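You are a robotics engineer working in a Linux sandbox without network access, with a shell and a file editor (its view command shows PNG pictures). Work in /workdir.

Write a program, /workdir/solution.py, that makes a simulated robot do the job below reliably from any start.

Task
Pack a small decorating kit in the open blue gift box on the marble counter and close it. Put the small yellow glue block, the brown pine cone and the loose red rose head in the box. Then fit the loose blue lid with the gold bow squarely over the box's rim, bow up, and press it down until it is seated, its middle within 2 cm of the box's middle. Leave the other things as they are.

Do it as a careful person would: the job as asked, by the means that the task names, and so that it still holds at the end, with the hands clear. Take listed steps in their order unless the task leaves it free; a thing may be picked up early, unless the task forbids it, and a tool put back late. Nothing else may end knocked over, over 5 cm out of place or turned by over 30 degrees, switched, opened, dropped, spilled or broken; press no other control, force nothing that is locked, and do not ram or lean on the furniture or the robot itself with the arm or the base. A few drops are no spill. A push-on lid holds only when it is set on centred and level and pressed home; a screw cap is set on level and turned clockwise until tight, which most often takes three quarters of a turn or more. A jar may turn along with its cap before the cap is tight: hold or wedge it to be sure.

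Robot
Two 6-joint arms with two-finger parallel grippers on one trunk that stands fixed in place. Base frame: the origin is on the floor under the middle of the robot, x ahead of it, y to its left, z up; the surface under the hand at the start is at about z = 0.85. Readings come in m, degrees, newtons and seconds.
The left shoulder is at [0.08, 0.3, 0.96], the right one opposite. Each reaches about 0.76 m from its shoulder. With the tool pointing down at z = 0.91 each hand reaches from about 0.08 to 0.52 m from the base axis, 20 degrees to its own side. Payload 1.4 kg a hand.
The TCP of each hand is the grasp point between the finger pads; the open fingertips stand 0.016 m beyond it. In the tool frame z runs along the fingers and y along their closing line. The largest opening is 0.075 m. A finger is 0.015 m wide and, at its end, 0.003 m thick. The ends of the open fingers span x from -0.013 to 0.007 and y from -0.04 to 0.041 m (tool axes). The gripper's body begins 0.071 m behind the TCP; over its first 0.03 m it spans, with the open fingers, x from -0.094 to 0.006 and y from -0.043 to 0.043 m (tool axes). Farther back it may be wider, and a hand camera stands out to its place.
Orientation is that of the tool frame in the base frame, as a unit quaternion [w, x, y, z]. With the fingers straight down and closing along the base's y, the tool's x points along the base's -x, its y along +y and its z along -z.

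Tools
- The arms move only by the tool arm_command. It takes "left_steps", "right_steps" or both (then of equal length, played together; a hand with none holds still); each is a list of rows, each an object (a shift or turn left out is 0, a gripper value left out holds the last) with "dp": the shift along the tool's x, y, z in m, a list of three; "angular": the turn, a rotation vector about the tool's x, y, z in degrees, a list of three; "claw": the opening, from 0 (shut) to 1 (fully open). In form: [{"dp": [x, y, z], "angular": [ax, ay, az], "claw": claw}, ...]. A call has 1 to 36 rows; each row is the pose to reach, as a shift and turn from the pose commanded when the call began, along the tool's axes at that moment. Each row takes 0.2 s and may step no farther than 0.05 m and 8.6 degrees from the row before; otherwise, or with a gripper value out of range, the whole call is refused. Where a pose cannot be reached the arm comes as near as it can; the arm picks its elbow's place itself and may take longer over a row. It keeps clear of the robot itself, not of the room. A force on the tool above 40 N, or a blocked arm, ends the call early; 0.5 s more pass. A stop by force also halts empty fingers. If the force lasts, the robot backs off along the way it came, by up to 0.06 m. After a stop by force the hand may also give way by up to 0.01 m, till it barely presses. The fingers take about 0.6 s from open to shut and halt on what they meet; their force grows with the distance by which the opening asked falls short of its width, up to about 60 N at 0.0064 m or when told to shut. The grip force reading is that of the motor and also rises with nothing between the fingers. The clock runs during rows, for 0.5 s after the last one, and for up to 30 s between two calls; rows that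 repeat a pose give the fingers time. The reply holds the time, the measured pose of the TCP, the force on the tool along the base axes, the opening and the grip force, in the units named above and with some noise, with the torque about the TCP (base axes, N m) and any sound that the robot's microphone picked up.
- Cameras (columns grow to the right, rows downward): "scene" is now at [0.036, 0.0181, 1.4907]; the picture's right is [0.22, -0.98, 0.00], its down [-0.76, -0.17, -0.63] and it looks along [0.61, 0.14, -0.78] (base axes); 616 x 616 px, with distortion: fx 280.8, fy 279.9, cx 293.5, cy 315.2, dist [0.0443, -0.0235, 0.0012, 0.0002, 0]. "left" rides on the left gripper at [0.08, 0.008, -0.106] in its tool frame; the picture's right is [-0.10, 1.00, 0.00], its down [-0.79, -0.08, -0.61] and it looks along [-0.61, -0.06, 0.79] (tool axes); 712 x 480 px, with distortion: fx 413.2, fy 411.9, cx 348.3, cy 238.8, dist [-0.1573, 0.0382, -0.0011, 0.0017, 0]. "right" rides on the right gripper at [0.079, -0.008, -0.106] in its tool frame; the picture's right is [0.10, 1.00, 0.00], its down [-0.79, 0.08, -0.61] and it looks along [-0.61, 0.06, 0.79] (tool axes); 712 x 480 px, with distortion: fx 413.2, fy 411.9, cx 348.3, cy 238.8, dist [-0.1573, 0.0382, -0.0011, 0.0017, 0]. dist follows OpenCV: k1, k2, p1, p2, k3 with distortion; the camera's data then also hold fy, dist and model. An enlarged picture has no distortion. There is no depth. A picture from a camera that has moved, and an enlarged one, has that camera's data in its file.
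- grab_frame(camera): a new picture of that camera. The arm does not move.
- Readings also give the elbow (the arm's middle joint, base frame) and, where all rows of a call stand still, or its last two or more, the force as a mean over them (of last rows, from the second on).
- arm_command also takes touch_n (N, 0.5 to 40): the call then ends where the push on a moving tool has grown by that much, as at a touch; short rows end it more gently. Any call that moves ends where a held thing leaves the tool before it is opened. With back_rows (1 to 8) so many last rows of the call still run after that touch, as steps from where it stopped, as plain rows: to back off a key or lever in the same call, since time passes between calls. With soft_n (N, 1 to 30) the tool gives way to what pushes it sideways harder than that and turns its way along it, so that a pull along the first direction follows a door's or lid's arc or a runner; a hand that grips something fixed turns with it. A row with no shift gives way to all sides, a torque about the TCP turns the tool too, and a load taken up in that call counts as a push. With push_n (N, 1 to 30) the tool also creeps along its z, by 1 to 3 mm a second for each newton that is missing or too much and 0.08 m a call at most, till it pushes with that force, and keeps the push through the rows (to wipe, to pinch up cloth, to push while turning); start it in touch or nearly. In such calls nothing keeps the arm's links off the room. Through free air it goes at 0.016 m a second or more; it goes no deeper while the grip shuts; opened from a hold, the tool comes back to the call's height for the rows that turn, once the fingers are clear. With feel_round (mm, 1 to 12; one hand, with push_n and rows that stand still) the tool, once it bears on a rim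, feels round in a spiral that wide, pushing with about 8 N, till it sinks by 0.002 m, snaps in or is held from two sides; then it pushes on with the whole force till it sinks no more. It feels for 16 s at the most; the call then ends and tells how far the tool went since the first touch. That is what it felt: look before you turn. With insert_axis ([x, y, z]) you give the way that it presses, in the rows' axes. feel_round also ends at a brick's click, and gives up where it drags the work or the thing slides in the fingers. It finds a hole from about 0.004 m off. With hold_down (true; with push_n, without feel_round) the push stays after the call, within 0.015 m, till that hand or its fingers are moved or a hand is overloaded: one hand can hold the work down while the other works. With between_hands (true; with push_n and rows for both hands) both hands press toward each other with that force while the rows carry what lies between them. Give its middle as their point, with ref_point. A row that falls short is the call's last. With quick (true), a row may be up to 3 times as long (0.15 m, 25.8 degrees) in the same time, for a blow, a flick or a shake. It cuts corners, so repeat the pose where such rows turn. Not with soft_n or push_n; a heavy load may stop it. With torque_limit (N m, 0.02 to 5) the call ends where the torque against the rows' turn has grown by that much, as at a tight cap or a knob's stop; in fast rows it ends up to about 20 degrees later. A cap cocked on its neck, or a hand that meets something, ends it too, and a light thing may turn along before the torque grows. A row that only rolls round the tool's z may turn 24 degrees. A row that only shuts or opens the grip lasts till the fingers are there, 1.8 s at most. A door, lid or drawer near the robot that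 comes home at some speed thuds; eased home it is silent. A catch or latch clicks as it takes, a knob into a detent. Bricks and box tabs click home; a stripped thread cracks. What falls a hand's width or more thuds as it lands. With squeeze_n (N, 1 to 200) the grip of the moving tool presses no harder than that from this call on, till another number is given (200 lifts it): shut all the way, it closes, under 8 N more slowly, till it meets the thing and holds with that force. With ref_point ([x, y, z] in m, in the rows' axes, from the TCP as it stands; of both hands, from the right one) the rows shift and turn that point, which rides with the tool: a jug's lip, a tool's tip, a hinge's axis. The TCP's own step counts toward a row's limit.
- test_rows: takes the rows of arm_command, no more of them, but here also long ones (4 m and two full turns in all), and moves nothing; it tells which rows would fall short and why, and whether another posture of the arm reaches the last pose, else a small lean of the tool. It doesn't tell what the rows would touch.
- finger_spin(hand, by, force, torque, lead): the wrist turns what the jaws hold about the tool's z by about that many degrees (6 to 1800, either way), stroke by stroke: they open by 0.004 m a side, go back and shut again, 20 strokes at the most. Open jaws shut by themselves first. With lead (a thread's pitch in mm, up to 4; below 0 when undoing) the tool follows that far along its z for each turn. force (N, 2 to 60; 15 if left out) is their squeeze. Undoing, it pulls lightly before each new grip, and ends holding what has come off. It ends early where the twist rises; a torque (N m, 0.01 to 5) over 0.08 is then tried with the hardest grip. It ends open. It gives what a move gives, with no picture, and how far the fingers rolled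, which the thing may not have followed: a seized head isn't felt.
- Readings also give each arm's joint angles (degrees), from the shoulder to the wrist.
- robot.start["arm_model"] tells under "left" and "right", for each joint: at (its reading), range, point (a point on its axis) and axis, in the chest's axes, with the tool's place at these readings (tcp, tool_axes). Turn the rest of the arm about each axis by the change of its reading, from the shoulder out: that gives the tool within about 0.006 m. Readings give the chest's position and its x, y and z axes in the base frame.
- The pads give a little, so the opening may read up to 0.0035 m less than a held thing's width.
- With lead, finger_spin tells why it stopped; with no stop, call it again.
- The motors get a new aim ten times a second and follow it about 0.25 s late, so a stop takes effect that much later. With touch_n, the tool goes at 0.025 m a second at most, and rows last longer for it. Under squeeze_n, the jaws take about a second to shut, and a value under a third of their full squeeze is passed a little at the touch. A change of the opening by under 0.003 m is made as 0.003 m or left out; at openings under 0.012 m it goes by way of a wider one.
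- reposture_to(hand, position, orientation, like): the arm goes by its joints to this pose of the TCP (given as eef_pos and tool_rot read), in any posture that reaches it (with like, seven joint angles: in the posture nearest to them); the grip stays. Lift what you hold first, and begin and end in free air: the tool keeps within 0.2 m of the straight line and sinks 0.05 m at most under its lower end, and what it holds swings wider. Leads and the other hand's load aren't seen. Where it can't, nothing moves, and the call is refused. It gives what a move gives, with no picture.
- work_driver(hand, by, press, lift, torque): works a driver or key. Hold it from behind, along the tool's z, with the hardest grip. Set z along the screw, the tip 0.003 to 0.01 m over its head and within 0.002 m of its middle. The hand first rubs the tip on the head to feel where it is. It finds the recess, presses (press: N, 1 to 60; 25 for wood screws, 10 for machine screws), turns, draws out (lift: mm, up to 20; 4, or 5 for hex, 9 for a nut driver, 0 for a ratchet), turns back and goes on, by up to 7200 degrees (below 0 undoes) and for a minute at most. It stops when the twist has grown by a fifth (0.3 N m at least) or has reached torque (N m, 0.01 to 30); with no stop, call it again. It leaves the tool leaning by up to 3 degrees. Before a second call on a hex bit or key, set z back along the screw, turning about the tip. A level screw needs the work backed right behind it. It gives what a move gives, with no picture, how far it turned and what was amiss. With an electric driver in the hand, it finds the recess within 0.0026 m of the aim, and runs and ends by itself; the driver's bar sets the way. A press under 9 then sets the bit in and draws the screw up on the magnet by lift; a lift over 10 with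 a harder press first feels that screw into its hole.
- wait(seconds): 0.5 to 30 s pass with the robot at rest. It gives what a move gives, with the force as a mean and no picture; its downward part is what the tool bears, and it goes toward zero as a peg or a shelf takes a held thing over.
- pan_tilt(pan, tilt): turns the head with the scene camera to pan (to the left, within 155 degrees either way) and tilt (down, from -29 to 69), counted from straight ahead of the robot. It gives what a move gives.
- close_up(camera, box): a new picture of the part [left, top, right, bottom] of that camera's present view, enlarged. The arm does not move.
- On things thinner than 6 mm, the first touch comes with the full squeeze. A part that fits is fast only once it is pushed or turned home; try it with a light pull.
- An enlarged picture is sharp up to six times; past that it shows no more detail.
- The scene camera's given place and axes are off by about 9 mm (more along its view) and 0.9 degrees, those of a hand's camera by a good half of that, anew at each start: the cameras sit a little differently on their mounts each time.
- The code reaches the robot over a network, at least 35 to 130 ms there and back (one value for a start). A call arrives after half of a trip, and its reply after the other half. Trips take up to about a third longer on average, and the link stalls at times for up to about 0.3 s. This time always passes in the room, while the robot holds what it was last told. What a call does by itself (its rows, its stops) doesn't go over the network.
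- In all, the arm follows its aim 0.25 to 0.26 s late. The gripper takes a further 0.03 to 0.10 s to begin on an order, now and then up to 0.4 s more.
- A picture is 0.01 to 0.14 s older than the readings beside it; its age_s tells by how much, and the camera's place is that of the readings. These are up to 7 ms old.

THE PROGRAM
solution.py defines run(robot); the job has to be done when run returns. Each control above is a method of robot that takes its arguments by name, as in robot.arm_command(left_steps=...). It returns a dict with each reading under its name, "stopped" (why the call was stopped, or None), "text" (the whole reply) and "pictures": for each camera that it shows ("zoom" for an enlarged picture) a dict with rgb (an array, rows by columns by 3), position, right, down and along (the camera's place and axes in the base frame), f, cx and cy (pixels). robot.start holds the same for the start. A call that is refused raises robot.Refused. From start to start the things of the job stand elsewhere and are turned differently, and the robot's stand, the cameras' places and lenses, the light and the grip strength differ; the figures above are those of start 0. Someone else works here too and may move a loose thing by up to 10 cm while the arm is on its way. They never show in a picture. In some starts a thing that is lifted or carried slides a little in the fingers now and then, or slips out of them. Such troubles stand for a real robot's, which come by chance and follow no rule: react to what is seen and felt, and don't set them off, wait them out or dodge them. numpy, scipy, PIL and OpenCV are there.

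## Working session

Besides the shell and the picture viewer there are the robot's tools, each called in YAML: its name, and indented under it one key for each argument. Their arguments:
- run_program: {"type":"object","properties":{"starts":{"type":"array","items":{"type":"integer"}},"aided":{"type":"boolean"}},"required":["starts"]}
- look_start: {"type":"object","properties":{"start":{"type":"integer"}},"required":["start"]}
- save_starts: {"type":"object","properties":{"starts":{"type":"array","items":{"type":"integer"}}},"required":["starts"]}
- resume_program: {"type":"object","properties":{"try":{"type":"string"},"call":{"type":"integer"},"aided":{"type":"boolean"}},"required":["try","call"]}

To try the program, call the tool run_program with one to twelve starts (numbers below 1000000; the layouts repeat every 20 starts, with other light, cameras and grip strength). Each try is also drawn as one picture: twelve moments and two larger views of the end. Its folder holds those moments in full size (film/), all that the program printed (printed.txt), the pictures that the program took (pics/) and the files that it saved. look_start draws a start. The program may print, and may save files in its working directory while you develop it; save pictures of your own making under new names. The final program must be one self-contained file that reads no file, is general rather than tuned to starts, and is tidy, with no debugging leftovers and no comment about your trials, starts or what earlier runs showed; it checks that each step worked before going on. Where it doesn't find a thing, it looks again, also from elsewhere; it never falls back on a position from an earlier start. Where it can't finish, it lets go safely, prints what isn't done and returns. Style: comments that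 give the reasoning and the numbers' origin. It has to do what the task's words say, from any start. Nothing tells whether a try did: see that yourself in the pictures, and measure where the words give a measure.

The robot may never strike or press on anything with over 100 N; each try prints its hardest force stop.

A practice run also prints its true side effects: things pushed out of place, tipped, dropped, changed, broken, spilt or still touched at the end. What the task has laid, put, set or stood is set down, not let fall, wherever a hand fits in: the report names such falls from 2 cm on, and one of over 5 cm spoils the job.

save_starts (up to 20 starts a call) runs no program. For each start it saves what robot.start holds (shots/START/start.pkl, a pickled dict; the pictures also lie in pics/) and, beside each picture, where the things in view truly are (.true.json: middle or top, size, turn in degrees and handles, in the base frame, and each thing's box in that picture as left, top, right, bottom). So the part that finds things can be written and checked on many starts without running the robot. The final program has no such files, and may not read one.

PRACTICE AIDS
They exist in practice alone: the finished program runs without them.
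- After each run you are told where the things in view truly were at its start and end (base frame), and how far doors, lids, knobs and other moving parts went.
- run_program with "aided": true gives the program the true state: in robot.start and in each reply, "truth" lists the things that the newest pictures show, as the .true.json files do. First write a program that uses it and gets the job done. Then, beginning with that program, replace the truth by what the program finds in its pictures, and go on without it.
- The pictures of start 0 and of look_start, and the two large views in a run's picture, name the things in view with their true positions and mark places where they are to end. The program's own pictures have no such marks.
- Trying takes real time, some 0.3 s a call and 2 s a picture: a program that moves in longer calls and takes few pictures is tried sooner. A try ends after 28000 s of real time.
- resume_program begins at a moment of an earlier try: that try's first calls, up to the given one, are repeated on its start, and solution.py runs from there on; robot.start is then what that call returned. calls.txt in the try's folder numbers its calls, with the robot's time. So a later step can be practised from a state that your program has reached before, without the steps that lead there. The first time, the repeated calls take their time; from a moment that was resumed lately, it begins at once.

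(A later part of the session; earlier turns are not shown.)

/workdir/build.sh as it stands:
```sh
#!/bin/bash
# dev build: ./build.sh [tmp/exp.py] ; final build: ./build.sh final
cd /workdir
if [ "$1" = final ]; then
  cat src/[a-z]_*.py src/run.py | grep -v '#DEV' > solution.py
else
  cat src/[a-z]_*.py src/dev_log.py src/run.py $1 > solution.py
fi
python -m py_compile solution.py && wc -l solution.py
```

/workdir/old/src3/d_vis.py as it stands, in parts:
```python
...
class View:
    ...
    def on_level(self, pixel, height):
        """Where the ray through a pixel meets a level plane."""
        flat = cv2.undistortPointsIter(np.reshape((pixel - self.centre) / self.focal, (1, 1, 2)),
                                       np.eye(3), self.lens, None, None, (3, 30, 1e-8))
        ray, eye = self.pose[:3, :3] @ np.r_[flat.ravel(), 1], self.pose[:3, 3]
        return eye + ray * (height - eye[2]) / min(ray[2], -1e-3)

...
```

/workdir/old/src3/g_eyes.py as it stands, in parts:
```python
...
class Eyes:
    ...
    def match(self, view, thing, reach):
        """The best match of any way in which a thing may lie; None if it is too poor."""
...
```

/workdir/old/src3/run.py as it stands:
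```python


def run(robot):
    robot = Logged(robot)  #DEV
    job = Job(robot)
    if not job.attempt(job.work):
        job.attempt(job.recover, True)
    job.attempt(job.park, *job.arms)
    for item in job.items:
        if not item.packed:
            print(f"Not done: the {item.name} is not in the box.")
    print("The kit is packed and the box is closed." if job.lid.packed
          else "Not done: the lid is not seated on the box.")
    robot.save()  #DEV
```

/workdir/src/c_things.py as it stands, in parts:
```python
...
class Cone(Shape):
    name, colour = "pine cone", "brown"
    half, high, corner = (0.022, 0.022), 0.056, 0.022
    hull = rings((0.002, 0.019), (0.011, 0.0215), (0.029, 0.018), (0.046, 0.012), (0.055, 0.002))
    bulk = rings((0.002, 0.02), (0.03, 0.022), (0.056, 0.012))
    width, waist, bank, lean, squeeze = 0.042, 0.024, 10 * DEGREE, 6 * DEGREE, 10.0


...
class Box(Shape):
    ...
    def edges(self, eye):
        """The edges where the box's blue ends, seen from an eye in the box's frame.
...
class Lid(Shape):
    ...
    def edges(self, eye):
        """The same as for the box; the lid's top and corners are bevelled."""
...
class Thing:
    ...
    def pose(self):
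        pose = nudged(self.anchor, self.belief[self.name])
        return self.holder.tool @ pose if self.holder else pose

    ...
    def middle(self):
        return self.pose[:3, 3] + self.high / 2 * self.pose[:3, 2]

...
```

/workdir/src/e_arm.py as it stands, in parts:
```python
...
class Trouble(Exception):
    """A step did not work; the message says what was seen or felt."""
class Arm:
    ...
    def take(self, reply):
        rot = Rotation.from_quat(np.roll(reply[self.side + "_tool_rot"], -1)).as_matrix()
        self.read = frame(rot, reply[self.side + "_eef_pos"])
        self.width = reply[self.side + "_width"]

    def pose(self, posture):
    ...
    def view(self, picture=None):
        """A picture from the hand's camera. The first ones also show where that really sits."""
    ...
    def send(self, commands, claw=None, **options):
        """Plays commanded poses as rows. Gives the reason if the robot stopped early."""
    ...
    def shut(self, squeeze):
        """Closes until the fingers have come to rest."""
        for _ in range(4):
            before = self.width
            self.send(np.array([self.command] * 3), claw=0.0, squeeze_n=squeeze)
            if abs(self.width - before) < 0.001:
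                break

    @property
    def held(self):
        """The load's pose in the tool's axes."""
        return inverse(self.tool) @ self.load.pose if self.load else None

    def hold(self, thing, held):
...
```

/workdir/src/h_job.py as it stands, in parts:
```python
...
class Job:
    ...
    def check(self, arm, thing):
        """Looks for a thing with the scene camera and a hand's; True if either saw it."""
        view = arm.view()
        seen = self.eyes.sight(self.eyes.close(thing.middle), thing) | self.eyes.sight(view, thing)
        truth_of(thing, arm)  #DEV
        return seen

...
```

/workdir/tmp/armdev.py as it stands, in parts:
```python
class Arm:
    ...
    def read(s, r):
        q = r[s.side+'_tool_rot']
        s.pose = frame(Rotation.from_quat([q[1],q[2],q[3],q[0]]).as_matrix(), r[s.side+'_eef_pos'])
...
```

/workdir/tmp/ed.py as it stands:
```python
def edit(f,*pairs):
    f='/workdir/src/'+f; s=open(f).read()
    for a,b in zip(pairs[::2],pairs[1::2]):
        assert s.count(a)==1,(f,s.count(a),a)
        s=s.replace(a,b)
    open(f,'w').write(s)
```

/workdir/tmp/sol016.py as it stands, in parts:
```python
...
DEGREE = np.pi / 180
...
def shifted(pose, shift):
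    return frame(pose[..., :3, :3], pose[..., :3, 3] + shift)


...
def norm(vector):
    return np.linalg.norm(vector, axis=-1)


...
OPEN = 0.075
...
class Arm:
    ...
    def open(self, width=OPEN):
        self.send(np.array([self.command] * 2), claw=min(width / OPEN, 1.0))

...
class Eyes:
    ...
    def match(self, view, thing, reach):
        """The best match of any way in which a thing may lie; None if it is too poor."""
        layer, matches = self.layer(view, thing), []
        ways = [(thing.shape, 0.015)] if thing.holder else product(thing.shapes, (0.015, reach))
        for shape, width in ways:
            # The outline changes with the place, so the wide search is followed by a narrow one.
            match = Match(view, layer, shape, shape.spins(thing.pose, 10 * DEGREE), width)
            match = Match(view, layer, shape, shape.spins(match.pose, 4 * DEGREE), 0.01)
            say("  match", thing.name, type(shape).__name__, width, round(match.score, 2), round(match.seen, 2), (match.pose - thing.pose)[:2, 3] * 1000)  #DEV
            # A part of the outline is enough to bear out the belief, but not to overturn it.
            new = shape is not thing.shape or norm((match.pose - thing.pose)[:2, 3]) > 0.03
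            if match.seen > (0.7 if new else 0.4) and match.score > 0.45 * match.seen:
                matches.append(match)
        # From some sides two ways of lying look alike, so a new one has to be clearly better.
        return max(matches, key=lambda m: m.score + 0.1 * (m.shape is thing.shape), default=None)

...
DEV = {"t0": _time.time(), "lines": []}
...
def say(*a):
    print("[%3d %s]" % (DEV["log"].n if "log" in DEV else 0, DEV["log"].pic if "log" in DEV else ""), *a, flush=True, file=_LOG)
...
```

```bash
cd /workdir && cat src/h_job.py src/run.py src/dev_log.py
```

```text
# ---------------------------------------------------------------- the job

class Job:
    """The steps of the job. Each checks its outcome and raises Trouble if it did not work."""

    def __init__(self, robot):
        self.robot, belief = robot, Belief()
        self.left, self.right = self.arms = [Arm(robot, side, belief) for side in ("left", "right")]
        self.things = [Thing(belief, Box()), Thing(belief, Lid()), Thing(belief, Glue(), GlueOnEdge()),
                       Thing(belief, Cone(), LyingCone()), Thing(belief, Rose())]
        self.box, self.lid, *self.items = self.things
        self.eyes = Eyes(robot, belief, self.arms, self.things)
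        self.places, self.measured, self.blocked, self.pressed = [], [], [], False
        DEV["job"] = self  #DEV

    # ---- getting about

    def planner(self, arm):
        self.places += [thing.middle[:2] for thing in self.things
                        if thing.anchor is not None and not thing.holder]
        area = np.min(self.places, 0), np.max(self.places, 0)
        return Planner(arm, self.things, area, self.eyes.edge)

    def travel(self, arm, goal):
        arm.go(self.planner(arm).route(goal))

    @staticmethod
    def berth(arm):
        """Where a hand waits: high and to its own side, out of the scene camera's way."""
        side = np.sign(arm.link.base[1])
        return frame(pointing(side * 0.6, 0.6), [0.29, side * 0.46, TABLE + 0.21])

    def park(self, *arms):
        for arm in arms:
            if norm(arm.tool[:3, 3] - self.berth(arm)[:3, 3]) > 0.03:
                self.travel(arm, self.berth(arm))

    def other(self, arm):
        return self.left if arm is self.right else self.right

    def begin(self):
        """Clears the view and looks for all things. Nothing near the hands is higher than the box."""
        for arm in self.arms:
            arm.view(self.robot.start["pictures"][arm.side])
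            arm.go(between(arm.tool, away(arm.link, arm.tool, 1, 0.13, 0.02, 0, 0.2)))
            arm.view()
            arm.go(between(arm.tool, self.berth(arm)))
        self.robot.pan_tilt(pan=0, tilt=50)
        view = self.eyes.wide()
        say("EDGE", round(self.eyes.edge, 3))  #DEV
        self.places.append([self.eyes.edge + 0.1, 0])
        for thing in self.things:
            self.eyes.search(view, thing, at_box=False)

    def ready(self, arm):
        """Gives an arm the counter to itself; two looks at the box then tell its offsets."""
        self.park(self.other(arm))
        if arm not in self.measured:
            for slant in (0.4, -0.5):
                self.travel(arm, self.planner(arm).lookout(self.box.middle, slant))
                self.check(arm, self.box)
            self.measured.append(arm)

    # ---- looking

    def check(self, arm, thing):
        """Looks for a thing with the scene camera and a hand's; True if either saw it."""
        view = arm.view()
        seen = self.eyes.sight(self.eyes.close(thing.middle), thing) | self.eyes.sight(view, thing)
        truth_of(thing, arm)  #DEV
        return seen

    def confirm(self, arm, thing, planned):
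        """Makes sure that a thing is still about where it was when the hand's way was planned."""
        if not self.check(arm, thing):
            raise Trouble(f"the {thing.name} is not seen where it was")
        step = difference(thing.pose, planned)
        if norm(step[:3]) > 0.015 or thing.period and norm(step[3:]) > 15 * DEGREE:
            raise Trouble(f"the {thing.name} has moved")

    def find(self, thing):
        """Makes sure of a thing's place, looking from elsewhere if need be; False if it is unseen."""
        eyes = self.eyes
        for arms in ([], self.arms):
            self.park(*arms)
            if thing.anchor is not None and eyes.sight(eyes.close(thing.middle), thing):
                return True
        if eyes.search(eyes.wide(), thing):
            return True
        return any(eyes.search(view, thing) for view in self.other_views(thing))

    def other_views(self, thing):
        """Pictures from the hands' cameras of where a thing may be hidden from the scene camera."""
        box = self.box
        if thing.edges:
            for arm in self.arms:
                self.park(self.other(arm))
                point = np.array([self.eyes.edge + 0.15, arm.link.base[1] / 3, TABLE])
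                self.travel(arm, self.planner(arm).lookout(point, 0))
                yield arm.view()
            return
        # Places for an item in the box, and more thinly round it, that no picture has shown yet.
        inner, outer = np.linspace(-0.045, 0.045, 7), np.linspace(-0.15, 0.15, 7)
        points = carry(box.pose, [(x, y, 0.02) for x, y in product(inner, inner)] + [
            (x, y, 0.02) for x, y in product(outer, outer) if max(abs(x), abs(y)) > 0.09])
        points = points[~past_walls(self.eyes.whole.pose[:3, 3], box, points)]
        for arm in (self.right, self.left, self.right):
            if len(points):
                self.ready(arm)
                self.travel(arm, self.planner(arm).peek(box, points))
                view = arm.view()
                self.eyes.sight(view, box)
                say("PEEK", arm.side, len(points), in_sight(view.camera(), box, points).sum())  #DEV
                points = points[~in_sight(view.camera(), box, points)]
                yield view

    def require(self, thing):
        """Finds a thing. At the box it may be hidden from all sides; it then counts as being there."""
        if thing is self.box and self.eyes.at_box(self.lid) or self.find(thing):
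            return
        if thing.edges or not self.eyes.at_box(thing):
            thing.anchor = None
            raise Trouble(f"the {thing.name} is nowhere to be seen")
        print(f"The {thing.name} went into the box, but is not to be seen there.")

    # ---- packing

    def pack(self, item):
        """Takes an item one step nearer to being packed."""
        if not item.holder:
            self.require(self.box)
            self.require(item)
            item.packed = self.eyes.at_box(item)
        if not item.holder and not item.packed:
            self.take(item)
        if item.holder:
            self.put(item.holder, item)

    def take(self, item):
        plans = []
        for arm in sorted(self.arms, key=lambda arm: norm(item.middle - arm.link.base)):
            plans.append((*self.planner(arm).pick(item, self.box), arm))
            if plans[-1][0] < 2 * Planner.FAILS and plans[-1][1] < Planner.FAILS:
                break
        total, taking, way, width, arm = min(plans, key=lambda plan: plan[0] + 3 * plan[1])
        say("PICK", item.name, type(item.shape).__name__, arm.side, "cost", round(taking, 1), round(total, 1), "width", round(width * 1000), "tilt", round(180 - np.degrees(tilt_of(way[0]))))  #DEV
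        if taking > 2 * Planner.FAILS:
            raise Trouble(f"no hand can get at the {item.name}")
        if arm not in self.measured:
            self.ready(arm)
            return self.take(item)
        planned = item.pose

        def follow():
            self.confirm(arm, item, planned)
            return shifted(way, (item.pose - planned)[:3, 3])

        self.ready(arm)
        self.travel(arm, way[-1])
        arm.go(follow()[:2:-1], 0.015, claw=width / OPEN)
        way = follow()
        arm.go(way[2::-1], 0.01)
        say("  err", difference(way[0], arm.tool) * 1000)  #DEV
        arm.settle(way[0], 0.0025)
        say("  err", difference(way[0], arm.tool) * 1000)  #DEV
        arm.shut(item.squeeze)
        say("  width", round(arm.width * 1000, 1), arm.reply[arm.side + "_gripper_force"])  #DEV
        if arm.width < 0.015:
            raise Trouble(f"the fingers missed the {item.name}")
        # The fingers have centred it between them.
        held = inverse(arm.tool) @ item.pose
        held[1, 3] -= carry(inverse(arm.tool), [item.middle])[0, 1]
        arm.hold(item, held)
        arm.go(self.planner(arm).way_out()[1:], 0.015)

    def put(self, arm, item):
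        box = self.box
        self.check(arm, item)
        planner = self.planner(arm)
        way, cost = planner.drop(item, box, self.blocked)
        say("DROP", item.name, "cost", round(cost, 1), "uv", planner.last[:2] * 1000, "turn/tip/bank", np.degrees(planner.last[2:5]), "fall", round(planner.last[5] * 1000), "tilt", round(180 - np.degrees(tilt_of(way[0]))))  #DEV
        if cost > 4 * Planner.FAILS:
            raise Trouble(f"the {item.name} does not go into the box as it is held")
        planned = box.pose
        self.travel(arm, way[-1])
        self.confirm(arm, box, planned)
        way = box.pose @ inverse(planned) @ way
        arm.go(way[:4:-1], 0.012)
        say("  err", difference(way[5], arm.tool) * 1000)  #DEV
        # The arm gives by about 1 mm a newton, so it goes on in short moves and stops when it lags.
        for first, last in ((4, 3), (2, 2), (1, 1), (0, 0)):
            arm.go(way[last:first + 1][::-1], 0.01, gain=0)
            say("  err", difference(way[last], arm.tool) * 1000, arm.reply[arm.side + "_force"], round(arm.width * 1000, 1))  #DEV
            if (arm.tool - way[last])[2, 3] > 0.01:
                break
        # After two places were blocked, the item may as well be laid on what is there.
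        height = carry(item.pose, item.hull)[:, 2].min() - TABLE - BOX_FLOOR
        if (arm.tool - way[0])[2, 3] > 0.01 and height > (0.017 if len(self.blocked) < 2 else 0.04):
            self.blocked.append((inverse(box.pose) @ way[0] @ arm.held)[:2, 3])
            raise Trouble("the hand does not get down into the box")
        self.eyes.close(box.middle); truth_of(item, arm); truth_of(box, arm)  #DEV
        arm.release(arm.width + 0.01).stand(item.pose, 0.004, TABLE + BOX_FLOOR)
        self.blocked = []
        arm.go(way[max(last, 1):], 0.012)
        arm.open()
        item.packed = self.check(arm, item) and self.eyes.at_box(item)

    # ---- closing

    def seated(self):
        """Whether the lid is believed to be seated. On the rim it would be 13 mm or 10 degrees off."""
        pose = self.lid.pose
        return (self.eyes.at_box(self.lid) and abs(pose[2, 3] - TABLE - LID_SEAT) < 0.006
                and tilt_of(pose) < 4 * DEGREE)

    def close(self, lid):
        """Takes the lid one step nearer to being seated."""
        if not lid.holder:
            self.require(lid)
            self.require(self.box)
            lid.packed = self.pressed and self.seated()
        if not lid.holder and not lid.packed:
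            arm, grip, spot = self.lid_plan()
            self.take_lid(arm, *grip)
            if spot is not None:
                self.set_down(arm, shifted(spot, np.array([[0.0], [HOVER]]) * UP) @ inverse(arm.held))
        if lid.holder:
            self.fit(lid.holder)

    def lid_plan(self):
        """The arm that takes the lid, its grip, and the spot where it hands it over, if it has to."""
        lid, box = self.lid, self.box
        planners = [self.planner(arm) for arm in self.arms]
        plans = []
        for planner in planners:
            best, cost = cheapest(partial(planner.closing, lid, box, lid.pose[None]),
                                  Planner.CLOSING_RANGES, 25)
            plans.append((cost, planner.arm, best[1:], None))
        for first, second in permutations(planners):
            def relay(x, y, yaw, *values):
                spot = standing(x, y, yaw)
                return (first.lid_move(lid, lid.pose[None], spot, *values[:3])
                        + second.closing(lid, box, spot, *values[3:]))

            if min(plan[0] for plan in plans) > 6:
                best, cost = cheapest(
                    relay, first.spots + Planner.GRIP_RANGES + Planner.CLOSING_RANGES, 50)
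                plans.append((cost + 2, first.arm, best[3:6], standing(*best[:3])))
        say("LID plans", [(round(p[0], 1), p[1].side, p[2] * [57.3, 1, 57.3], p[3] is not None and p[3][:2, 3] * 1000) for p in plans])  #DEV
        cost, arm, grip, spot = min(plans, key=lambda plan: plan[0])
        if cost > 2 * Planner.FAILS:
            raise Trouble("no hand can take the lid to the box")
        if arm not in self.measured:
            self.ready(arm)
            return self.lid_plan()
        return arm, grip, spot

    def take_lid(self, arm, pitch, end, twist):
        lid, planned, grip = self.lid, self.lid.pose, bow_grip(pitch, end)
        twisted = frame(turn(2, twist)) @ grip
        self.pressed = False
        self.ready(arm)
        self.travel(arm, planned @ twisted @ STAND_OFF)
        self.confirm(arm, lid, planned)
        goal = lid.pose @ twisted
        arm.go(between(arm.tool, goal), 0.012)
        arm.settle(goal)
        arm.shut(lid.squeeze)
        say("  width", round(arm.width * 1000, 1), arm.reply[arm.side + "_gripper_force"])  #DEV
        if not arm.EMPTY < arm.width < 0.022:
            raise Trouble("the fingers did not get the bow's knot")
        arm.hold(lid, inverse(grip))
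        arm.go(between(arm.tool, shifted(arm.tool, HOVER * UP)), 0.015)
        self.check(arm, lid)
        say("  held vs plan", difference(arm.held, inverse(grip)) * 1000)  #DEV

    def set_down(self, arm, way):
        """Sets the hand's load on the counter, by a way up from there."""
        self.travel(arm, way[-1])
        arm.go(way[::-1], 0.01, gain=0)
        arm.press(way[0], 2)
        arm.press(arm.tool, 0)
        thing = arm.release(OPEN)
        thing.stand(thing.pose, 0.01)
        arm.go(way[1:], 0.015)

    def fit(self, arm):
        lid, box, eyes = self.lid, self.box, self.eyes
        seats = np.array([seat(box, quarter) for quarter in range(4)])
        costs = self.planner(arm).bow_ways(seats, inverse(arm.held), lid)
        quarter = costs.argmin()
        say("FIT costs", costs)  #DEV
        if costs.min() > 2 * Planner.FAILS:
            raise Trouble("the lid does not go onto the box as it is held")

        def look():
            """Measures box and lid in one picture, and gives the tool's way for them."""
            view, planned = eyes.close(box.middle + 0.07 * UP, 0.14), box.pose
            if not eyes.sight(view, box) or norm(difference(box.pose, planned)[:3]) > 0.01:
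                raise Trouble("the box is not seen where it was")
            if not (eyes.sight(view, lid) or eyes.sight(arm.view(), lid)):
                raise Trouble("the lid is not seen in the hand")
            say("  rel", difference(lid.pose, seat(box, quarter)) * np.repeat([1000, 57.3], 3), *true_rel())  #DEV
            return hook(seat(box, quarter), arm.link.base) @ inverse(arm.held)

        self.travel(arm, shifted(seats[quarter], HOVER * UP) @ inverse(arm.held))
        arm.go(between(arm.tool, look()[0]), 0.015)
        stages = look()
        arm.settle(stages[0])
        for stage in stages[1:]:
            arm.go(stage, 0.004, gain=0)
        arm.press(stages[-1], 8)
        say("  err", difference(stages[-1], arm.tool) * 1000)  #DEV
        if (arm.tool - stages[-1])[2, 3] > 0.007:
            raise Trouble("the lid has come down on the rim")
        arm.press(stages[-1], 25)
        arm.press(stages[-1], 0)
        self.pressed = True
        arm.release(OPEN)
        arm.go(between(arm.tool, shifted(arm.tool, HOVER * UP)), 0.015)
        self.check(arm, lid)
        self.park(arm)

    # ---- trouble

    def recover(self, unload):
        """Notes a lost load and backs the hands out into free air; to `unload`, sets a load down."""
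        for arm in self.arms:
            thing = arm.load
            if thing:
                arm.shut(thing.squeeze)
            if thing and arm.width < arm.EMPTY:
                say("LOST", thing.name, thing.middle * 1000)  #DEV
                arm.release(arm.width)
                if not self.eyes.at_box(thing):
                    thing.stand(thing.pose)
                elif thing.edges:
                    thing.free(standing(*thing.pose[:2, 3], yaw_of(thing.pose), TABLE + thing.on_box), 0.01)
                else:
                    thing.stand(thing.pose, height=TABLE + thing.on_box)
            elif not thing and arm.EMPTY < arm.width < 0.05:
                arm.open(arm.width + 0.01)
            if arm.tool[2, 3] < TABLE + 0.15:
                arm.move(self.planner(arm).way_out()[1:], 0.012)
            if arm.load and unload:
                self.set_down(arm, self.planner(arm).set_down(arm.load.middle))
                arm.move(self.planner(arm).way_out()[1:], 0.012)
            if not arm.load and arm.width < OPEN - 0.001:
                arm.open()

    def attempt(self, step, *arguments):
        """Runs a step, and tells whether it went through."""
        try:
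            step(*arguments)
        except (Trouble, self.robot.Refused) as trouble:
            print(f"Mishap: {trouble}.")
            say("MISHAP", trouble)  #DEV
            return False
        return True

    def persist(self, step, thing):
        """Repeats a step till its thing is in place. A load is taken anew after three mishaps."""
        mishaps = 0
        for _ in range(12):
            if thing.packed:
                return
            if self.attempt(step, thing):
                continue
            mishaps = mishaps + 1 if thing.holder else 0
            self.attempt(self.recover, mishaps >= 3)
            if thing.anchor is None or self.box.anchor is None:
                break
        self.attempt(self.recover, True)

    def work(self):
        self.begin()
        for item in self.items:
            self.persist(self.pack, item)
        # Before the lid goes on, none of the kit may be left lying on the counter.
        self.park(*self.arms)
        view = self.eyes.wide()
        for item in self.items:
            if item.packed and self.eyes.search(view, item, at_box=False):
                item.packed = False
        for item in self.items:
            self.persist(self.pack, item)
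        if all(item.packed for item in self.items):
            self.persist(self.close, self.lid)


def run(robot):
    robot = Logged(robot)  #DEV
    job = Job(robot)
    DEV["log"].guard(job)  #DEV
    if not job.attempt(job.work):
        job.attempt(job.recover, True)
    job.attempt(job.park, *job.arms)
    for item in job.items:
        if not item.packed:
            print(f"Not done: the {item.name} is not in the box.")
    print("The kit is packed and the box is closed." if job.lid.packed
          else "Not done: the lid is not seated on the box.")
    robot.save()  #DEV


# ---- development logger
import pickle as _pk, time as _time
DEV = {"t0": _time.time(), "lines": []}
np.set_printoptions(suppress=True, linewidth=220, precision=1)
_LOG = open("log.txt", "a")
def say(*a):
    print("[%3d %s]" % (DEV["log"].n if "log" in DEV else 0, DEV["log"].pic if "log" in DEV else ""), *a, flush=True, file=_LOG)
class Logged:
    def __init__(self, robot):
        self.truth = {}; self._r = robot; self.Refused = robot.Refused; self.start = robot.start
        self.log = [("start", {}, self._slim(robot.start))]; self.n = 0; self.pic = ""
        DEV["log"] = self
    def _slim(self, r):
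        r = dict(r); r["pictures"] = {k: {a: b for a, b in p.items() if a != "rgb"} for k, p in r.get("pictures", {}).items()}
        for t in r.get("truth", []) or []:
            if hasattr(self, "truth"): self.truth[t["name"]] = t
        return r
    def __getattr__(self, name):
        def call(**kw):
            r = getattr(self._r, name)(**kw)
            self.n += 1
            if "camera" in kw: self.pic = kw["camera"][0] + ("z" if name == "close_up" else "")
            self.log.append((name, kw, self._slim(r)))
            if name == "arm_command":
                extra = [l for l in r["text"].split("\n") if not l.startswith(("t:", "left", "right", "chest", "head"))]
                if r["stopped"] or extra: say("REPLY", r["stopped"], [e[:300] for e in extra if not e.startswith("tru")])
            return r
        return call
    def note(self, key, value):
        self.log[-1][2].setdefault("notes", {})[key] = value
    def guard(self, job):
        work = job.work
        def guarded():
            try: work()
            finally: self.save()
        job.work = guarded
    def save(self):
        _pk.dump(self.log, open("log.pkl", "wb"))
        say("real time %.0f s" % (_time.time() - DEV["t0"]))
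def true_of(name):
    t = DEV["log"].truth.get(name)
    return t and (t["centre"], t["yaw"], t["tilt"], t["foot_top_z"])
def true_rel():
    a, b = true_of("box lid"), true_of("gift box")
    return ("TRUE", (np.array(a[0]) - b[0]) * 1000 - [0, 0, 48.5], (a[1] - b[1] + 45) % 90 - 45, a[2]) if a and b else ()
def truth_of(thing, arm):
    t = true_of({"lid": "box lid"}.get(thing.name, thing.name))
    if t: say("    TRUE", thing.name, t, "est-true", (thing.middle - t[0]) * 1000)
```

```bash
cd /workdir && cat tmp/t38.py && python tmp/t38.py 2>&1 | tail -40; cat tmp/ed.py; cat tmp/pl.sh; cat tmp/cs.py
```

```text
import pickle,glob,re,os
# all rose shuts: widths and forces
for d in sorted(glob.glob('/workdir/runs/01[2-9]*')+glob.glob('/workdir/runs/0[2-9]*')):
    if not os.path.exists(d+'/log.pkl'): continue
    log=pickle.load(open(d+'/log.pkl','rb')); out=[]; prev=None; yaw=None
    for k,(n,kw,r) in enumerate(log):
        if n=='arm_command' and kw.get('squeeze_n',99)<5:
            h='right' if 'right_steps' in kw else 'left'
            out.append('%s%.1f/%.1f'%('' if prev==k-1 else '| %d(%g,%s) '%(k,kw['squeeze_n'],h[0]),r[h+'_width']*1000,r[h+'_gripper_force'])); prev=k
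    if out: print(d[14:],' '.join(out))
012_start11 | 85(4,r) 26.2/5.7 26.2/5.5
012_start14 | 109(4,r) 32.5/2.7 32.5/2.8
012_start15 | 103(4,r) 23.6/11.3 20.8/8.5 20.8/7.9
012_start17 | 85(4,r) 30.2/4.1 30.2/4.2
012_start2 | 86(4,r) 29.9/3.8 29.9/3.5
012_start7 | 130(4,r) 35.6/6.1 35.3/4.8
012_start8 | 153(4,r) 26.0/4.2 26.7/6.8
015_start0 | 136(2,r) 33.4/4.4 33.4/4.6
015_start15 | 156(2,r) 32.8/1.5 32.8/1.4 | 165(2,r) 0.0/18.8 0.0/18.4
015_start17 | 125(2,r) 35.2/1.2 35.2/1.6
015_start7 | 108(2,r) 31.4/4.3 31.4/4.6
015_start8 | 112(2,r) 34.7/3.8 34.7/4.0
016_start17 | 103(2,r) 30.8/4.0 30.8/4.1 | 116(2,r) 30.8/4.4 | 127(2,r) 30.8/3.7
016_start25 | 89(2,r) 32.4/1.6 32.5/2.4
016_start26 | 128(2,r) 29.2/4.6 29.2/4.3
016_start29 | 97(2,r) 31.7/3.8 31.7/3.9 | 107(2,r) 0.8/0.0 0.8/0.0
016_start30 | 93(2,r) 31.7/4.5 31.7/5.1
016_start32 | 116(2,r) 27.3/7.4 23.8/5.9 24.1/5.9
016_start4 | 105(2,r) 22.6/3.6 22.6/2.7
016_start7 | 172(2,r) 30.2/0.8 30.2/1.5 | 175(2,r) 0.0/23.4 0.0/24.8 | 190(2,r) 31.9/4.8 31.9/4.8
def edit(f,*pairs):
    f='/workdir/src/'+f; s=open(f).read()
    for a,b in zip(pairs[::2],pairs[1::2]):
        assert s.count(a)==1,(f,s.count(a),a)
        s=s.replace(a,b)
    open(f,'w').write(s)
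#!/bin/bash
# brief log of a run: pl.sh 012_start7 [from] [to]
f=/workdir/runs/$1/log.txt; [ -f $f ] || f=/workdir/runs/$1/printed.txt
grep -v "  fit \|  match \|  saw \|stops so far: [0-9]*'\]$" $f | awk -v a=${2:-0} -v b=${3:-9999} '{ if (match($0,/^\[ *[0-9]+/)) {n=substr($0,2,RLENGTH-1)+0}; if (n>=a && n<=b) print }' | cut -c1-${W:-170}
exec(open('/workdir/tmp/lib2.py').read())
SH={c.__name__:c for c in (Glue,GlueOnEdge,Cone,LyingCone,Rose,Box,Lid)}
ALT={'glue block':('Glue','GlueOnEdge'),'pine cone':('Cone','LyingCone'),'rose head':('Rose',),'gift box':('Box',),'lid':('Lid',)}
def cases(pat='*'):
    return [c for f in sorted(glob.glob(f'/workdir/tmp/cases/{pat}.pkl')) for c in pickle.load(open(f,'rb'))]
def caseview(c):
    p=dict(c['pic']); p['rgb']=np.array(Image.open(p['file']).convert('RGB'))
    v=View(p,lambda:c['cam'],c['marble']); n=v.cool.size
    v.hidden=np.float32(np.unpackbits(c['hidden'])[:n].reshape(v.cool.shape)); v.raw=p['rgb']
    return v
def tname(c): return {'lid':'box lid'}.get(c['name'],c['name'])
def crop(v,centre,half,size=200,im=None):
    s=np.linspace(-half,half,size); g=np.float32(centre+vectors(s,s[:,None]))
    return cv2.remap(v.raw if im is None else im,g,None,cv2.INTER_LINEAR)
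def outline(im,v,shape,pose,centre,half,col):
    size=im.shape[0]
    for piece in shape.patches(v.eye_in(pose))[0]:
        px=(v.project(carry(pose,piece))-centre+half)/(2*half)*(size-1)
        cv2.polylines(im,[cv2.convexHull(np.int32(px*16))],True,col,1,cv2.LINE_AA,4)
```

```bash
cd /workdir && grep -n "on_level" src/*.py tmp/lib2.py; cat > tmp/t40.py <<'EOF'
import pickle,glob,numpy as np
# grip force reading at rest with nothing between the fingers, at part openings
v=[]
for d in sorted(glob.glob('/workdir/runs/016*')):
    log=pickle.load(open(d+'/log.pkl','rb'))
    for k,(n,kw,r) in enumerate(log):
        if n=='arm_command':
            h='right' if 'right_steps' in kw else 'left'
            c=kw[h+'_steps'][0].get('claw')
            if c is not None and 0.3<c<0.97: v.append((c*75,r[h+'_width']*1000,r[h+'_gripper_force']))
v=np.array(v); print(len(v)); print(np.round(v[:,1]-v[:,0],1)); print(v[:,2])
EOF
python tmp/t40.py; cat tmp/replay.py; W=200 tmp/pl.sh 016_start29 120 175
```

```text
src/d_vis.py:39:    def on_level(self, pixel, height):
src/d_vis.py:138:                self.pose = shifted(pose, view.on_level(self.pixel, middle[2]) - middle)
33
[-0.   2.1 -0.   0.6  0.  -0.2 -0.1 -0.1  0.2 -0.   0.  -0.  -0.1  0.1
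  1.1 -0.  -0.1 -0.1  0.2  0.   0.1  0.1 -0.4  0.1 -0.1 -0.1  0.4  0.2
  0.1  0.1 -0.5 -0.6  0.1]
[0.  0.  0.  0.2 0.1 0.  0.1 0.1 0.2 0.  0.1 0.1 0.  0.  0.1 0.  0.  0.1
 0.1 0.1 0.  0.  0.2 0.  0.  0.  0.  0.  0.  0.1 0.1 0.  0.1]
# replay.py RUN : runs that run's solution on its logged replies; dumps every Eyes.layer case
import sys,os,pickle,glob,numpy as np
from PIL import Image
run=sys.argv[1]; d='/workdir/runs/'+run; log=pickle.load(open(d+'/log.pkl','rb'))
files=[f for f in sorted(glob.glob(d+'/pics/*.png')) if not os.path.basename(f).startswith('000')]
os.makedirs('/workdir/tmp/rp',exist_ok=True); os.chdir('/workdir/tmp/rp')
rgb=lambda f:np.array(Image.open(f).convert('RGB'))
class R:
    class Refused(Exception): pass
    n=0; it=iter(files)
    start=log[0][2]
    for k,p in start['pictures'].items(): p['rgb']=rgb(f'{d}/pics/000_{k}.png'); p['file']=f'{d}/pics/000_{k}.png'
    def __getattr__(s,name):
        def call(**kw):
            R.n+=1; nm,_,r=log[R.n]; assert nm==name,(R.n,nm,name)
            if name in('grab_frame','close_up'):
                f=next(R.it)
                for p in r['pictures'].values(): p['rgb']=rgb(f); p['file']=f
            return r
        return call
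G={}; exec(open(d+'/solution.py').read(),G); cases=[]
vi=G['View'].__init__
def init(s,p,*a): s.picture={k:v for k,v in p.items() if k!='rgb'}; s.n=R.n; s.truth={t['name']:t for t in log[R.n][2].get('truth') or []}; vi(s,p,*a)
G['View'].__init__=init
ly=G['Eyes'].layer
def layer(s,view,thing,anywhere=False):
    out=ly(s,view,thing,anywhere)
    if not anywhere and not(cases and cases[-1]['n']==view.n and cases[-1]['name']==thing.name):
        cases.append(dict(run=run,n=view.n,pic=view.picture,cam=view.pose,marble=view.marble,hidden=np.packbits(view.hidden>0),name=thing.name,shape=type(thing.shape).__name__,pose=thing.pose,held=bool(thing.holder),
          truth=view.truth,all=dict(G['DEV']['log'].truth),box=None if s.box.anchor is None else s.box.pose))
    return out
G['Eyes'].layer=layer
try: G['run'](R())
except Exception as e: print('ended',R.n,repr(e)[:200])
pickle.dump(cases,open(f'/workdir/tmp/cases/{run}.pkl','wb')); print(run,len(cases),'cases',R.n,'of',len(log))
[120 r] PEEK right 24 21
[120 r]   search rose head [(0.0, [396.0, -440.0]), (0.0, [396.0, -360.0]), (0.0, [396.0, -280.0])]
[123 s]   search glue block [(0.0, [650.0, -10.0]), (0.0, [631.0, -8.0]), (0.0, [655.0, -85.0])]
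[123 s]   search pine cone [(0.0, [396.0, -440.0]), (0.0, [396.0, -440.0]), (0.0, [396.0, -360.0])]
[123 s]   search rose head [(0.0, [396.0, -440.0]), (0.0, [396.0, -360.0]), (0.0, [396.0, -280.0])]
[125 sz] LID plans [(np.float64(3.0), 'left', array([62.5,  1.2, -1.8]), False), (np.float64(5.8), 'right', array([ 63. ,   0.9, -16.8]), False)]
[128 sz]     TRUE gift box ([0.554, -0.068, 0.898], -84.0, 0, [0.85, 0.947]) est-true [ 0.5 -3.9  0.3]
[131 sz]     TRUE gift box ([0.554, -0.068, 0.898], -84.0, 0, [0.85, 0.947]) est-true [-0.2 -3.5  0.3]
[131 sz] LID plans [(np.float64(2.2), 'left', array([60.5,  1.5, -0.2]), False), (np.float64(5.6), 'right', array([ 63. ,   1.1, -16.7]), False)]
[135 sz]     TRUE lid ([0.474, 0.282, 0.876], 65.0, 0, [0.85, 0.902]) est-true [  1.2  -2.4 -11.2]
[135 sz] MISHAP the lid is not seen where it was
[138 sz] LID plans [(np.float64(2.2), 'left', array([60.5,  1.2, -0.2]), False), (np.float64(5.6), 'right', array([ 63. ,   0.6, -16.7]), False)]
[141 sz]     TRUE lid ([0.474, 0.282, 0.876], 65.0, 0, [0.85, 0.902]) est-true [  1.2  -2.4 -11.2]
[141 sz] MISHAP the lid is not seen where it was
[144 sz] LID plans [(np.float64(2.2), 'left', array([60.5,  1. , -0.2]), False), (np.float64(5.5), 'right', array([ 63. ,   0.9, -16.7]), False)]
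[147 sz]     TRUE lid ([0.474, 0.282, 0.876], 65.0, 0, [0.85, 0.902]) est-true [  1.2  -2.5 -11.2]
[147 sz] MISHAP the lid is not seen where it was
[150 sz] LID plans [(np.float64(2.2), 'left', array([60.5,  1.5, -0.2]), False), (np.float64(5.5), 'right', array([ 63. ,   0.6, -16.7]), False)]
[153 sz]     TRUE lid ([0.474, 0.282, 0.876], 65.0, 0, [0.85, 0.902]) est-true [  1.2  -2.5 -11.2]
[153 sz] MISHAP the lid is not seen where it was
[156 sz] LID plans [(np.float64(2.2), 'left', array([60.5,  1.2, -0.2]), False), (np.float64(5.5), 'right', array([ 63. ,   1. , -16.7]), False)]
[159 sz]     TRUE lid ([0.474, 0.282, 0.876], 65.0, 0, [0.85, 0.902]) est-true [  1.3  -2.5 -11.2]
[159 sz] MISHAP the lid is not seen where it was
[162 sz] LID plans [(np.float64(2.2), 'left', array([60.5,  1.3, -0.2]), False), (np.float64(5.5), 'right', array([ 63. ,   0.6, -16.7]), False)]
[165 sz]     TRUE lid ([0.474, 0.282, 0.876], 65.0, 0, [0.85, 0.902]) est-true [  1.3  -2.6 -11.2]
[165 sz] MISHAP the lid is not seen where it was
[168 sz] LID plans [(np.float64(2.2), 'left', array([60.5,  1. , -0.2]), False), (np.float64(5.5), 'right', array([ 63. ,   1. , -16.7]), False)]
[171 sz]     TRUE lid ([0.474, 0.282, 0.876], 65.0, 0, [0.85, 0.902]) est-true [  1.3  -2.6 -11.2]
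[171 sz] MISHAP the lid is not seen where it was
[174 sz] LID plans [(np.float64(2.2), 'left', array([60.5,  1.3, -0.2]), False), (np.float64(5.5), 'right', array([ 63. ,   1.5, -16.7]), False)]
```

```bash
cd /workdir && cp -r src old/src4 && python - <<'EOF'
exec(open('/workdir/tmp/ed.py').read())
edit('d_vis.py',
'''    def on_level(self, pixel, height):
        """Where the ray through a pixel meets a level plane."""
        flat = cv2.undistortPointsIter(np.reshape((pixel - self.centre) / self.focal, (1, 1, 2)),
                                       np.eye(3), self.lens, None, None, (3, 30, 1e-8))
        ray, eye = self.pose[:3, :3] @ np.r_[flat.ravel(), 1], self.pose[:3, 3]
        return eye + ray * (height - eye[2]) / min(ray[2], -1e-3)
''',
'''    def onto_ray(self, point, pixel):
        """The level shift that brings a point onto the ray through a pixel.

        Rays flatter than 0.1 tell little of the distance, so there the point keeps its own.
        """
        flat = cv2.undistortPointsIter(np.reshape((pixel - self.centre) / self.focal, (1, 1, 2)),
                                       np.eye(3), self.lens, None, None, (3, 30, 1e-8))
        ray, offset = self.pose[:3, :3] @ np.r_[flat.ravel(), 1], point - self.pose[:3, 3]
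        ray /= norm(ray)
        distance = (ray[2] * offset[2] + 0.1**2 * norm(offset)) / (ray[2]**2 + 0.1**2)
        return (ray * distance - offset) * [1, 1, 0]
''',
'shifted(pose, view.on_level(self.pixel, middle[2]) - middle)','shifted(pose, view.onto_ray(middle, self.pixel))')
edit('g_eyes.py',
'''            # A part of the outline is enough to bear out the belief, but not to overturn it.
            new = shape is not thing.shape or norm((match.pose - thing.pose)[:2, 3]) > 0.03
            if match.seen > (0.7 if new else 0.4) and match.score > 0.45 * match.seen:
''',
'''            # A part of the outline is enough to bear out the belief, or to start a fit of edges.
            new = shape is not thing.shape or norm((match.pose - thing.pose)[:2, 3]) > 0.03
            if (match.seen > (0.7 if new and not thing.edges else 0.4)
                    and match.score > 0.45 * match.seen):
''')
edit('c_things.py',
'width, waist, bank, lean, squeeze = 0.042, 0.024, 10 * DEGREE, 6 * DEGREE, 10.0',
'''# It tapers upward, so a grip above its thickest part would squeeze it out.
    width, waist, bank, lean, squeeze = 0.042, 0.017, 10 * DEGREE, 6 * DEGREE, 8.0''')
edit('e_arm.py',
'''        self.width = reply[self.side + "_width"]
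''','''        self.width, self.grip = reply[self.side + "_width"], reply[self.side + "_gripper_force"]
''',
'''        """Closes until the fingers have come to rest."""
        for _ in range(4):
''','''        """Closes until the fingers have come to rest.

        Shutting at one go overruns a light squeeze by up to 5 N. For one under 5 N the fingers
        therefore go in their least steps until they feel something; empty, they read 0.2 N at most.
        """
        for width in np.arange(min(self.width - 0.0031, 0.041), 0.015, -0.0031) if squeeze < 5 else ():
            if self.grip < 0.9:
                self.send(np.array([self.command] * 2), claw=width / OPEN, squeeze_n=squeeze)
            if self.grip >= 0.9 or self.width > width + 0.002:
                return
        for _ in range(4):
''')
edit('h_job.py',
'''        if not self.check(arm, thing):
            raise Trouble(f"the {thing.name} is not seen where it was")
''','''        # The hand itself hides it, if it was missed at this place before and then found there again.
        if not self.check(arm, thing) and not (
                thing.sure and any(norm(thing.middle - place) < 0.006 for place in self.missed)):
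            self.missed.append(thing.middle)
            thing.sure = False
            raise Trouble(f"the {thing.name} is not seen where it was")
''',
'self.places, self.measured, self.blocked, self.pressed = [], [], [], False',
'self.places, self.measured, self.missed, self.blocked, self.pressed = [], [], [], [], False',
'''        box = self.box
        self.check(arm, item)
''','''        box = self.box
        if not self.check(arm, item):
            arm.shut(item.squeeze)       # if it is gone, the next move finds the fingers empty
''',
'''        say("  width", round(arm.width * 1000, 1), arm.reply[arm.side + "_gripper_force"])  #DEV
        if arm.width < 0.015:''','''        say("  width", round(arm.width * 1000, 1), arm.grip)  #DEV
        if arm.width < 0.015:''')
EOF
grep -n "left the tool\|leaves the tool" -r runs/016*/log.txt | head; W=260 tmp/pl.sh 016_start29 95 112
```

```text
runs/016_start29/log.txt:251:[106 sz] REPLY stopped in row 8 (right hand): the held thing left the tool; the commanded pose is now the measured one ['stopped in row 8 (right hand): the held thing left the tool; the commanded pose is now the measured one']
runs/016_start29/log.txt:252:[106 sz] MISHAP the right arm stopped in row 8 (right hand): the held thing left the tool
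runs/016_start32/log.txt:153:[ 61 sz] REPLY stopped in row 4 (right hand): the held thing left the tool; the commanded pose is now the measured one ['stopped in row 4 (right hand): the held thing left the tool; the commanded pose is now the measured one']
runs/016_start32/log.txt:154:[ 61 sz] MISHAP the right arm stopped in row 4 (right hand): the held thing left the tool
runs/016_start7/log.txt:148:[ 60 sz] REPLY stopped in row 8 (right hand): the held thing left the tool; the commanded pose is now the measured one ['stopped in row 8 (right hand): the held thing left the tool; the commanded pose is now the measured one']
runs/016_start7/log.txt:149:[ 60 sz] MISHAP the right arm stopped in row 8 (right hand): the held thing left the tool
runs/016_start7/log.txt:186:[ 77 sz] REPLY stopped in row 7 (right hand): the held thing left the tool; the commanded pose is now the measured one ['stopped in row 7 (right hand): the held thing left the tool; the commanded pose is now the measured one']
runs/016_start7/log.txt:187:[ 77 sz] MISHAP the right arm stopped in row 7 (right hand): the held thing left the tool
runs/016_start7/log.txt:224:[ 94 sz] REPLY stopped in row 9 (right hand): the held thing left the tool; the commanded pose is now the measured one ['stopped in row 9 (right hand): the held thing left the tool; the commanded pose is now the measured one']
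runs/016_start7/log.txt:225:[ 94 sz] MISHAP the right arm stopped in row 9 (right hand): the held thing left the tool
[ 95 sz]     TRUE rose head ([0.427, -0.156, 0.867], -157.0, 0, [0.85, 0.885]) est-true [-2.8 -3.9  0. ]
[ 96 sz]   err [-0.8 -0.3 -1.6 -1.9  2.7 -1.7]
[ 96 sz]   err [-0.8 -0.3 -1.6 -1.9  2.7 -1.7]
[ 98 sz]   width 31.7 3.9
[101 sz]     TRUE rose head ([0.467, -0.154, 0.991], -159.0, 0, [0.974, 1.008]) est-true [-2.8 -5.5 -0.4]
[101 sz] DROP rose head cost 0.7 uv [  1.3 -31.4] turn/tip/bank [70.7 -5.4 -4.1] fall 0 tilt 15
[104 sz]     TRUE gift box ([0.554, -0.068, 0.898], -84.0, 0, [0.85, 0.947]) est-true [ 2.9 -4.4  0.3]
[105 sz]   err [-1.1 -1.  -0.9 -2.8  1.   3.4]
[106 sz] REPLY stopped in row 8 (right hand): the held thing left the tool; the commanded pose is now the measured one ['stopped in row 8 (right hand): the held thing left the tool; the commanded pose is now the measured one']
[106 sz] MISHAP the right arm stopped in row 8 (right hand): the held thing left the tool
[108 sz] LOST rose head [ 554.2 -103.1  919.2]
```

```bash
cd /workdir && ./build.sh && cp solution.py tmp/sol020.py && timeout 500 python tmp/t17.py 2>&1 | tail -30
```

```text
1917 solution.py
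 0 e0.344 glue 0.2/3.2 x 34>103 drop 3.0 st 0.0 f0 | pine 0.1/2.3 x189>162 drop 2.2 st 0.1 f0 | rose 0.4/0.8 x231>230 drop 0.4 st 0.2 f3 [19, 0]
 1 e0.400 glue 0.5/3.7 x 20>106 drop 3.2 st 0.1 f0 | pine 0.5/3.7 x230>200 drop 3.1 st 0.5 f1 | rose 0.7/2.8 x110>117 drop 1.8 st 1.2 f3 [21, 0]
 2 e0.408 glue 0.6/3.4 x151>142 drop 2.8 st 0.1 f1 | pine 0.8/4.6 x215>189 drop 3.7 st 0.4 f2 | rose 0.3/2.1 x 78>109 drop 1.6 st 0.3 f6 [21, 0]
 4 e0.436 glue 0.7/3.5 x-18> 77 drop 2.9 st 0.3 f3 | pine 0.1/3.4 x103>111 drop 3.3 st 0.6 f0 | rose 2.0/5.9 x171>142 drop 3.8 st 2.0 f5 [14, 0]
 5 e0.354 glue 0.8/4.1 x 18>107 drop 3.3 st 0.0 f2 | pine 1.6/7.0 x200>200 drop 5.1 st 1.1 f5 | rose 1.6/6.2 x111>118 drop 4.5 st 2.9 f6 [21, 0]
 6 e0.348 glue 1.3/4.0 x192>192 drop 2.7 st 0.1 f3 | pine 0.1/2.6 x232>215 drop 2.5 st 0.0 f0 | rose 1.3/4.7 x 49>104 drop 3.2 st 1.5 f6 [13, 0]
 7 e0.396 glue 0.6/3.4 x 30>107 drop 2.8 st 0.1 f2 | pine 0.3/2.5 x 67>109 drop 2.2 st 0.0 f0 | rose 0.4/2.0 x163>146 drop 1.7 st 1.0 f4 [21, 0]
 8 e0.340 glue 0.8/4.0 x 29>108 drop 3.3 st 0.0 f2 | pine 0.9/9.7 x265>257 drop 7.4 st 4.0 f2 | rose 2.1/8.7 x174>174 drop 7.3 st 2.1 f13 [28, 0]
```

```bash
cd /workdir && cmp solution.py tmp/sol020.py && wc -l solution.py && ls runs | tail -5 && pgrep -af "t17|python" | head
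```

```text
1917 solution.py
016_start4
016_start7
017_start32
018_start4
019_start7
```

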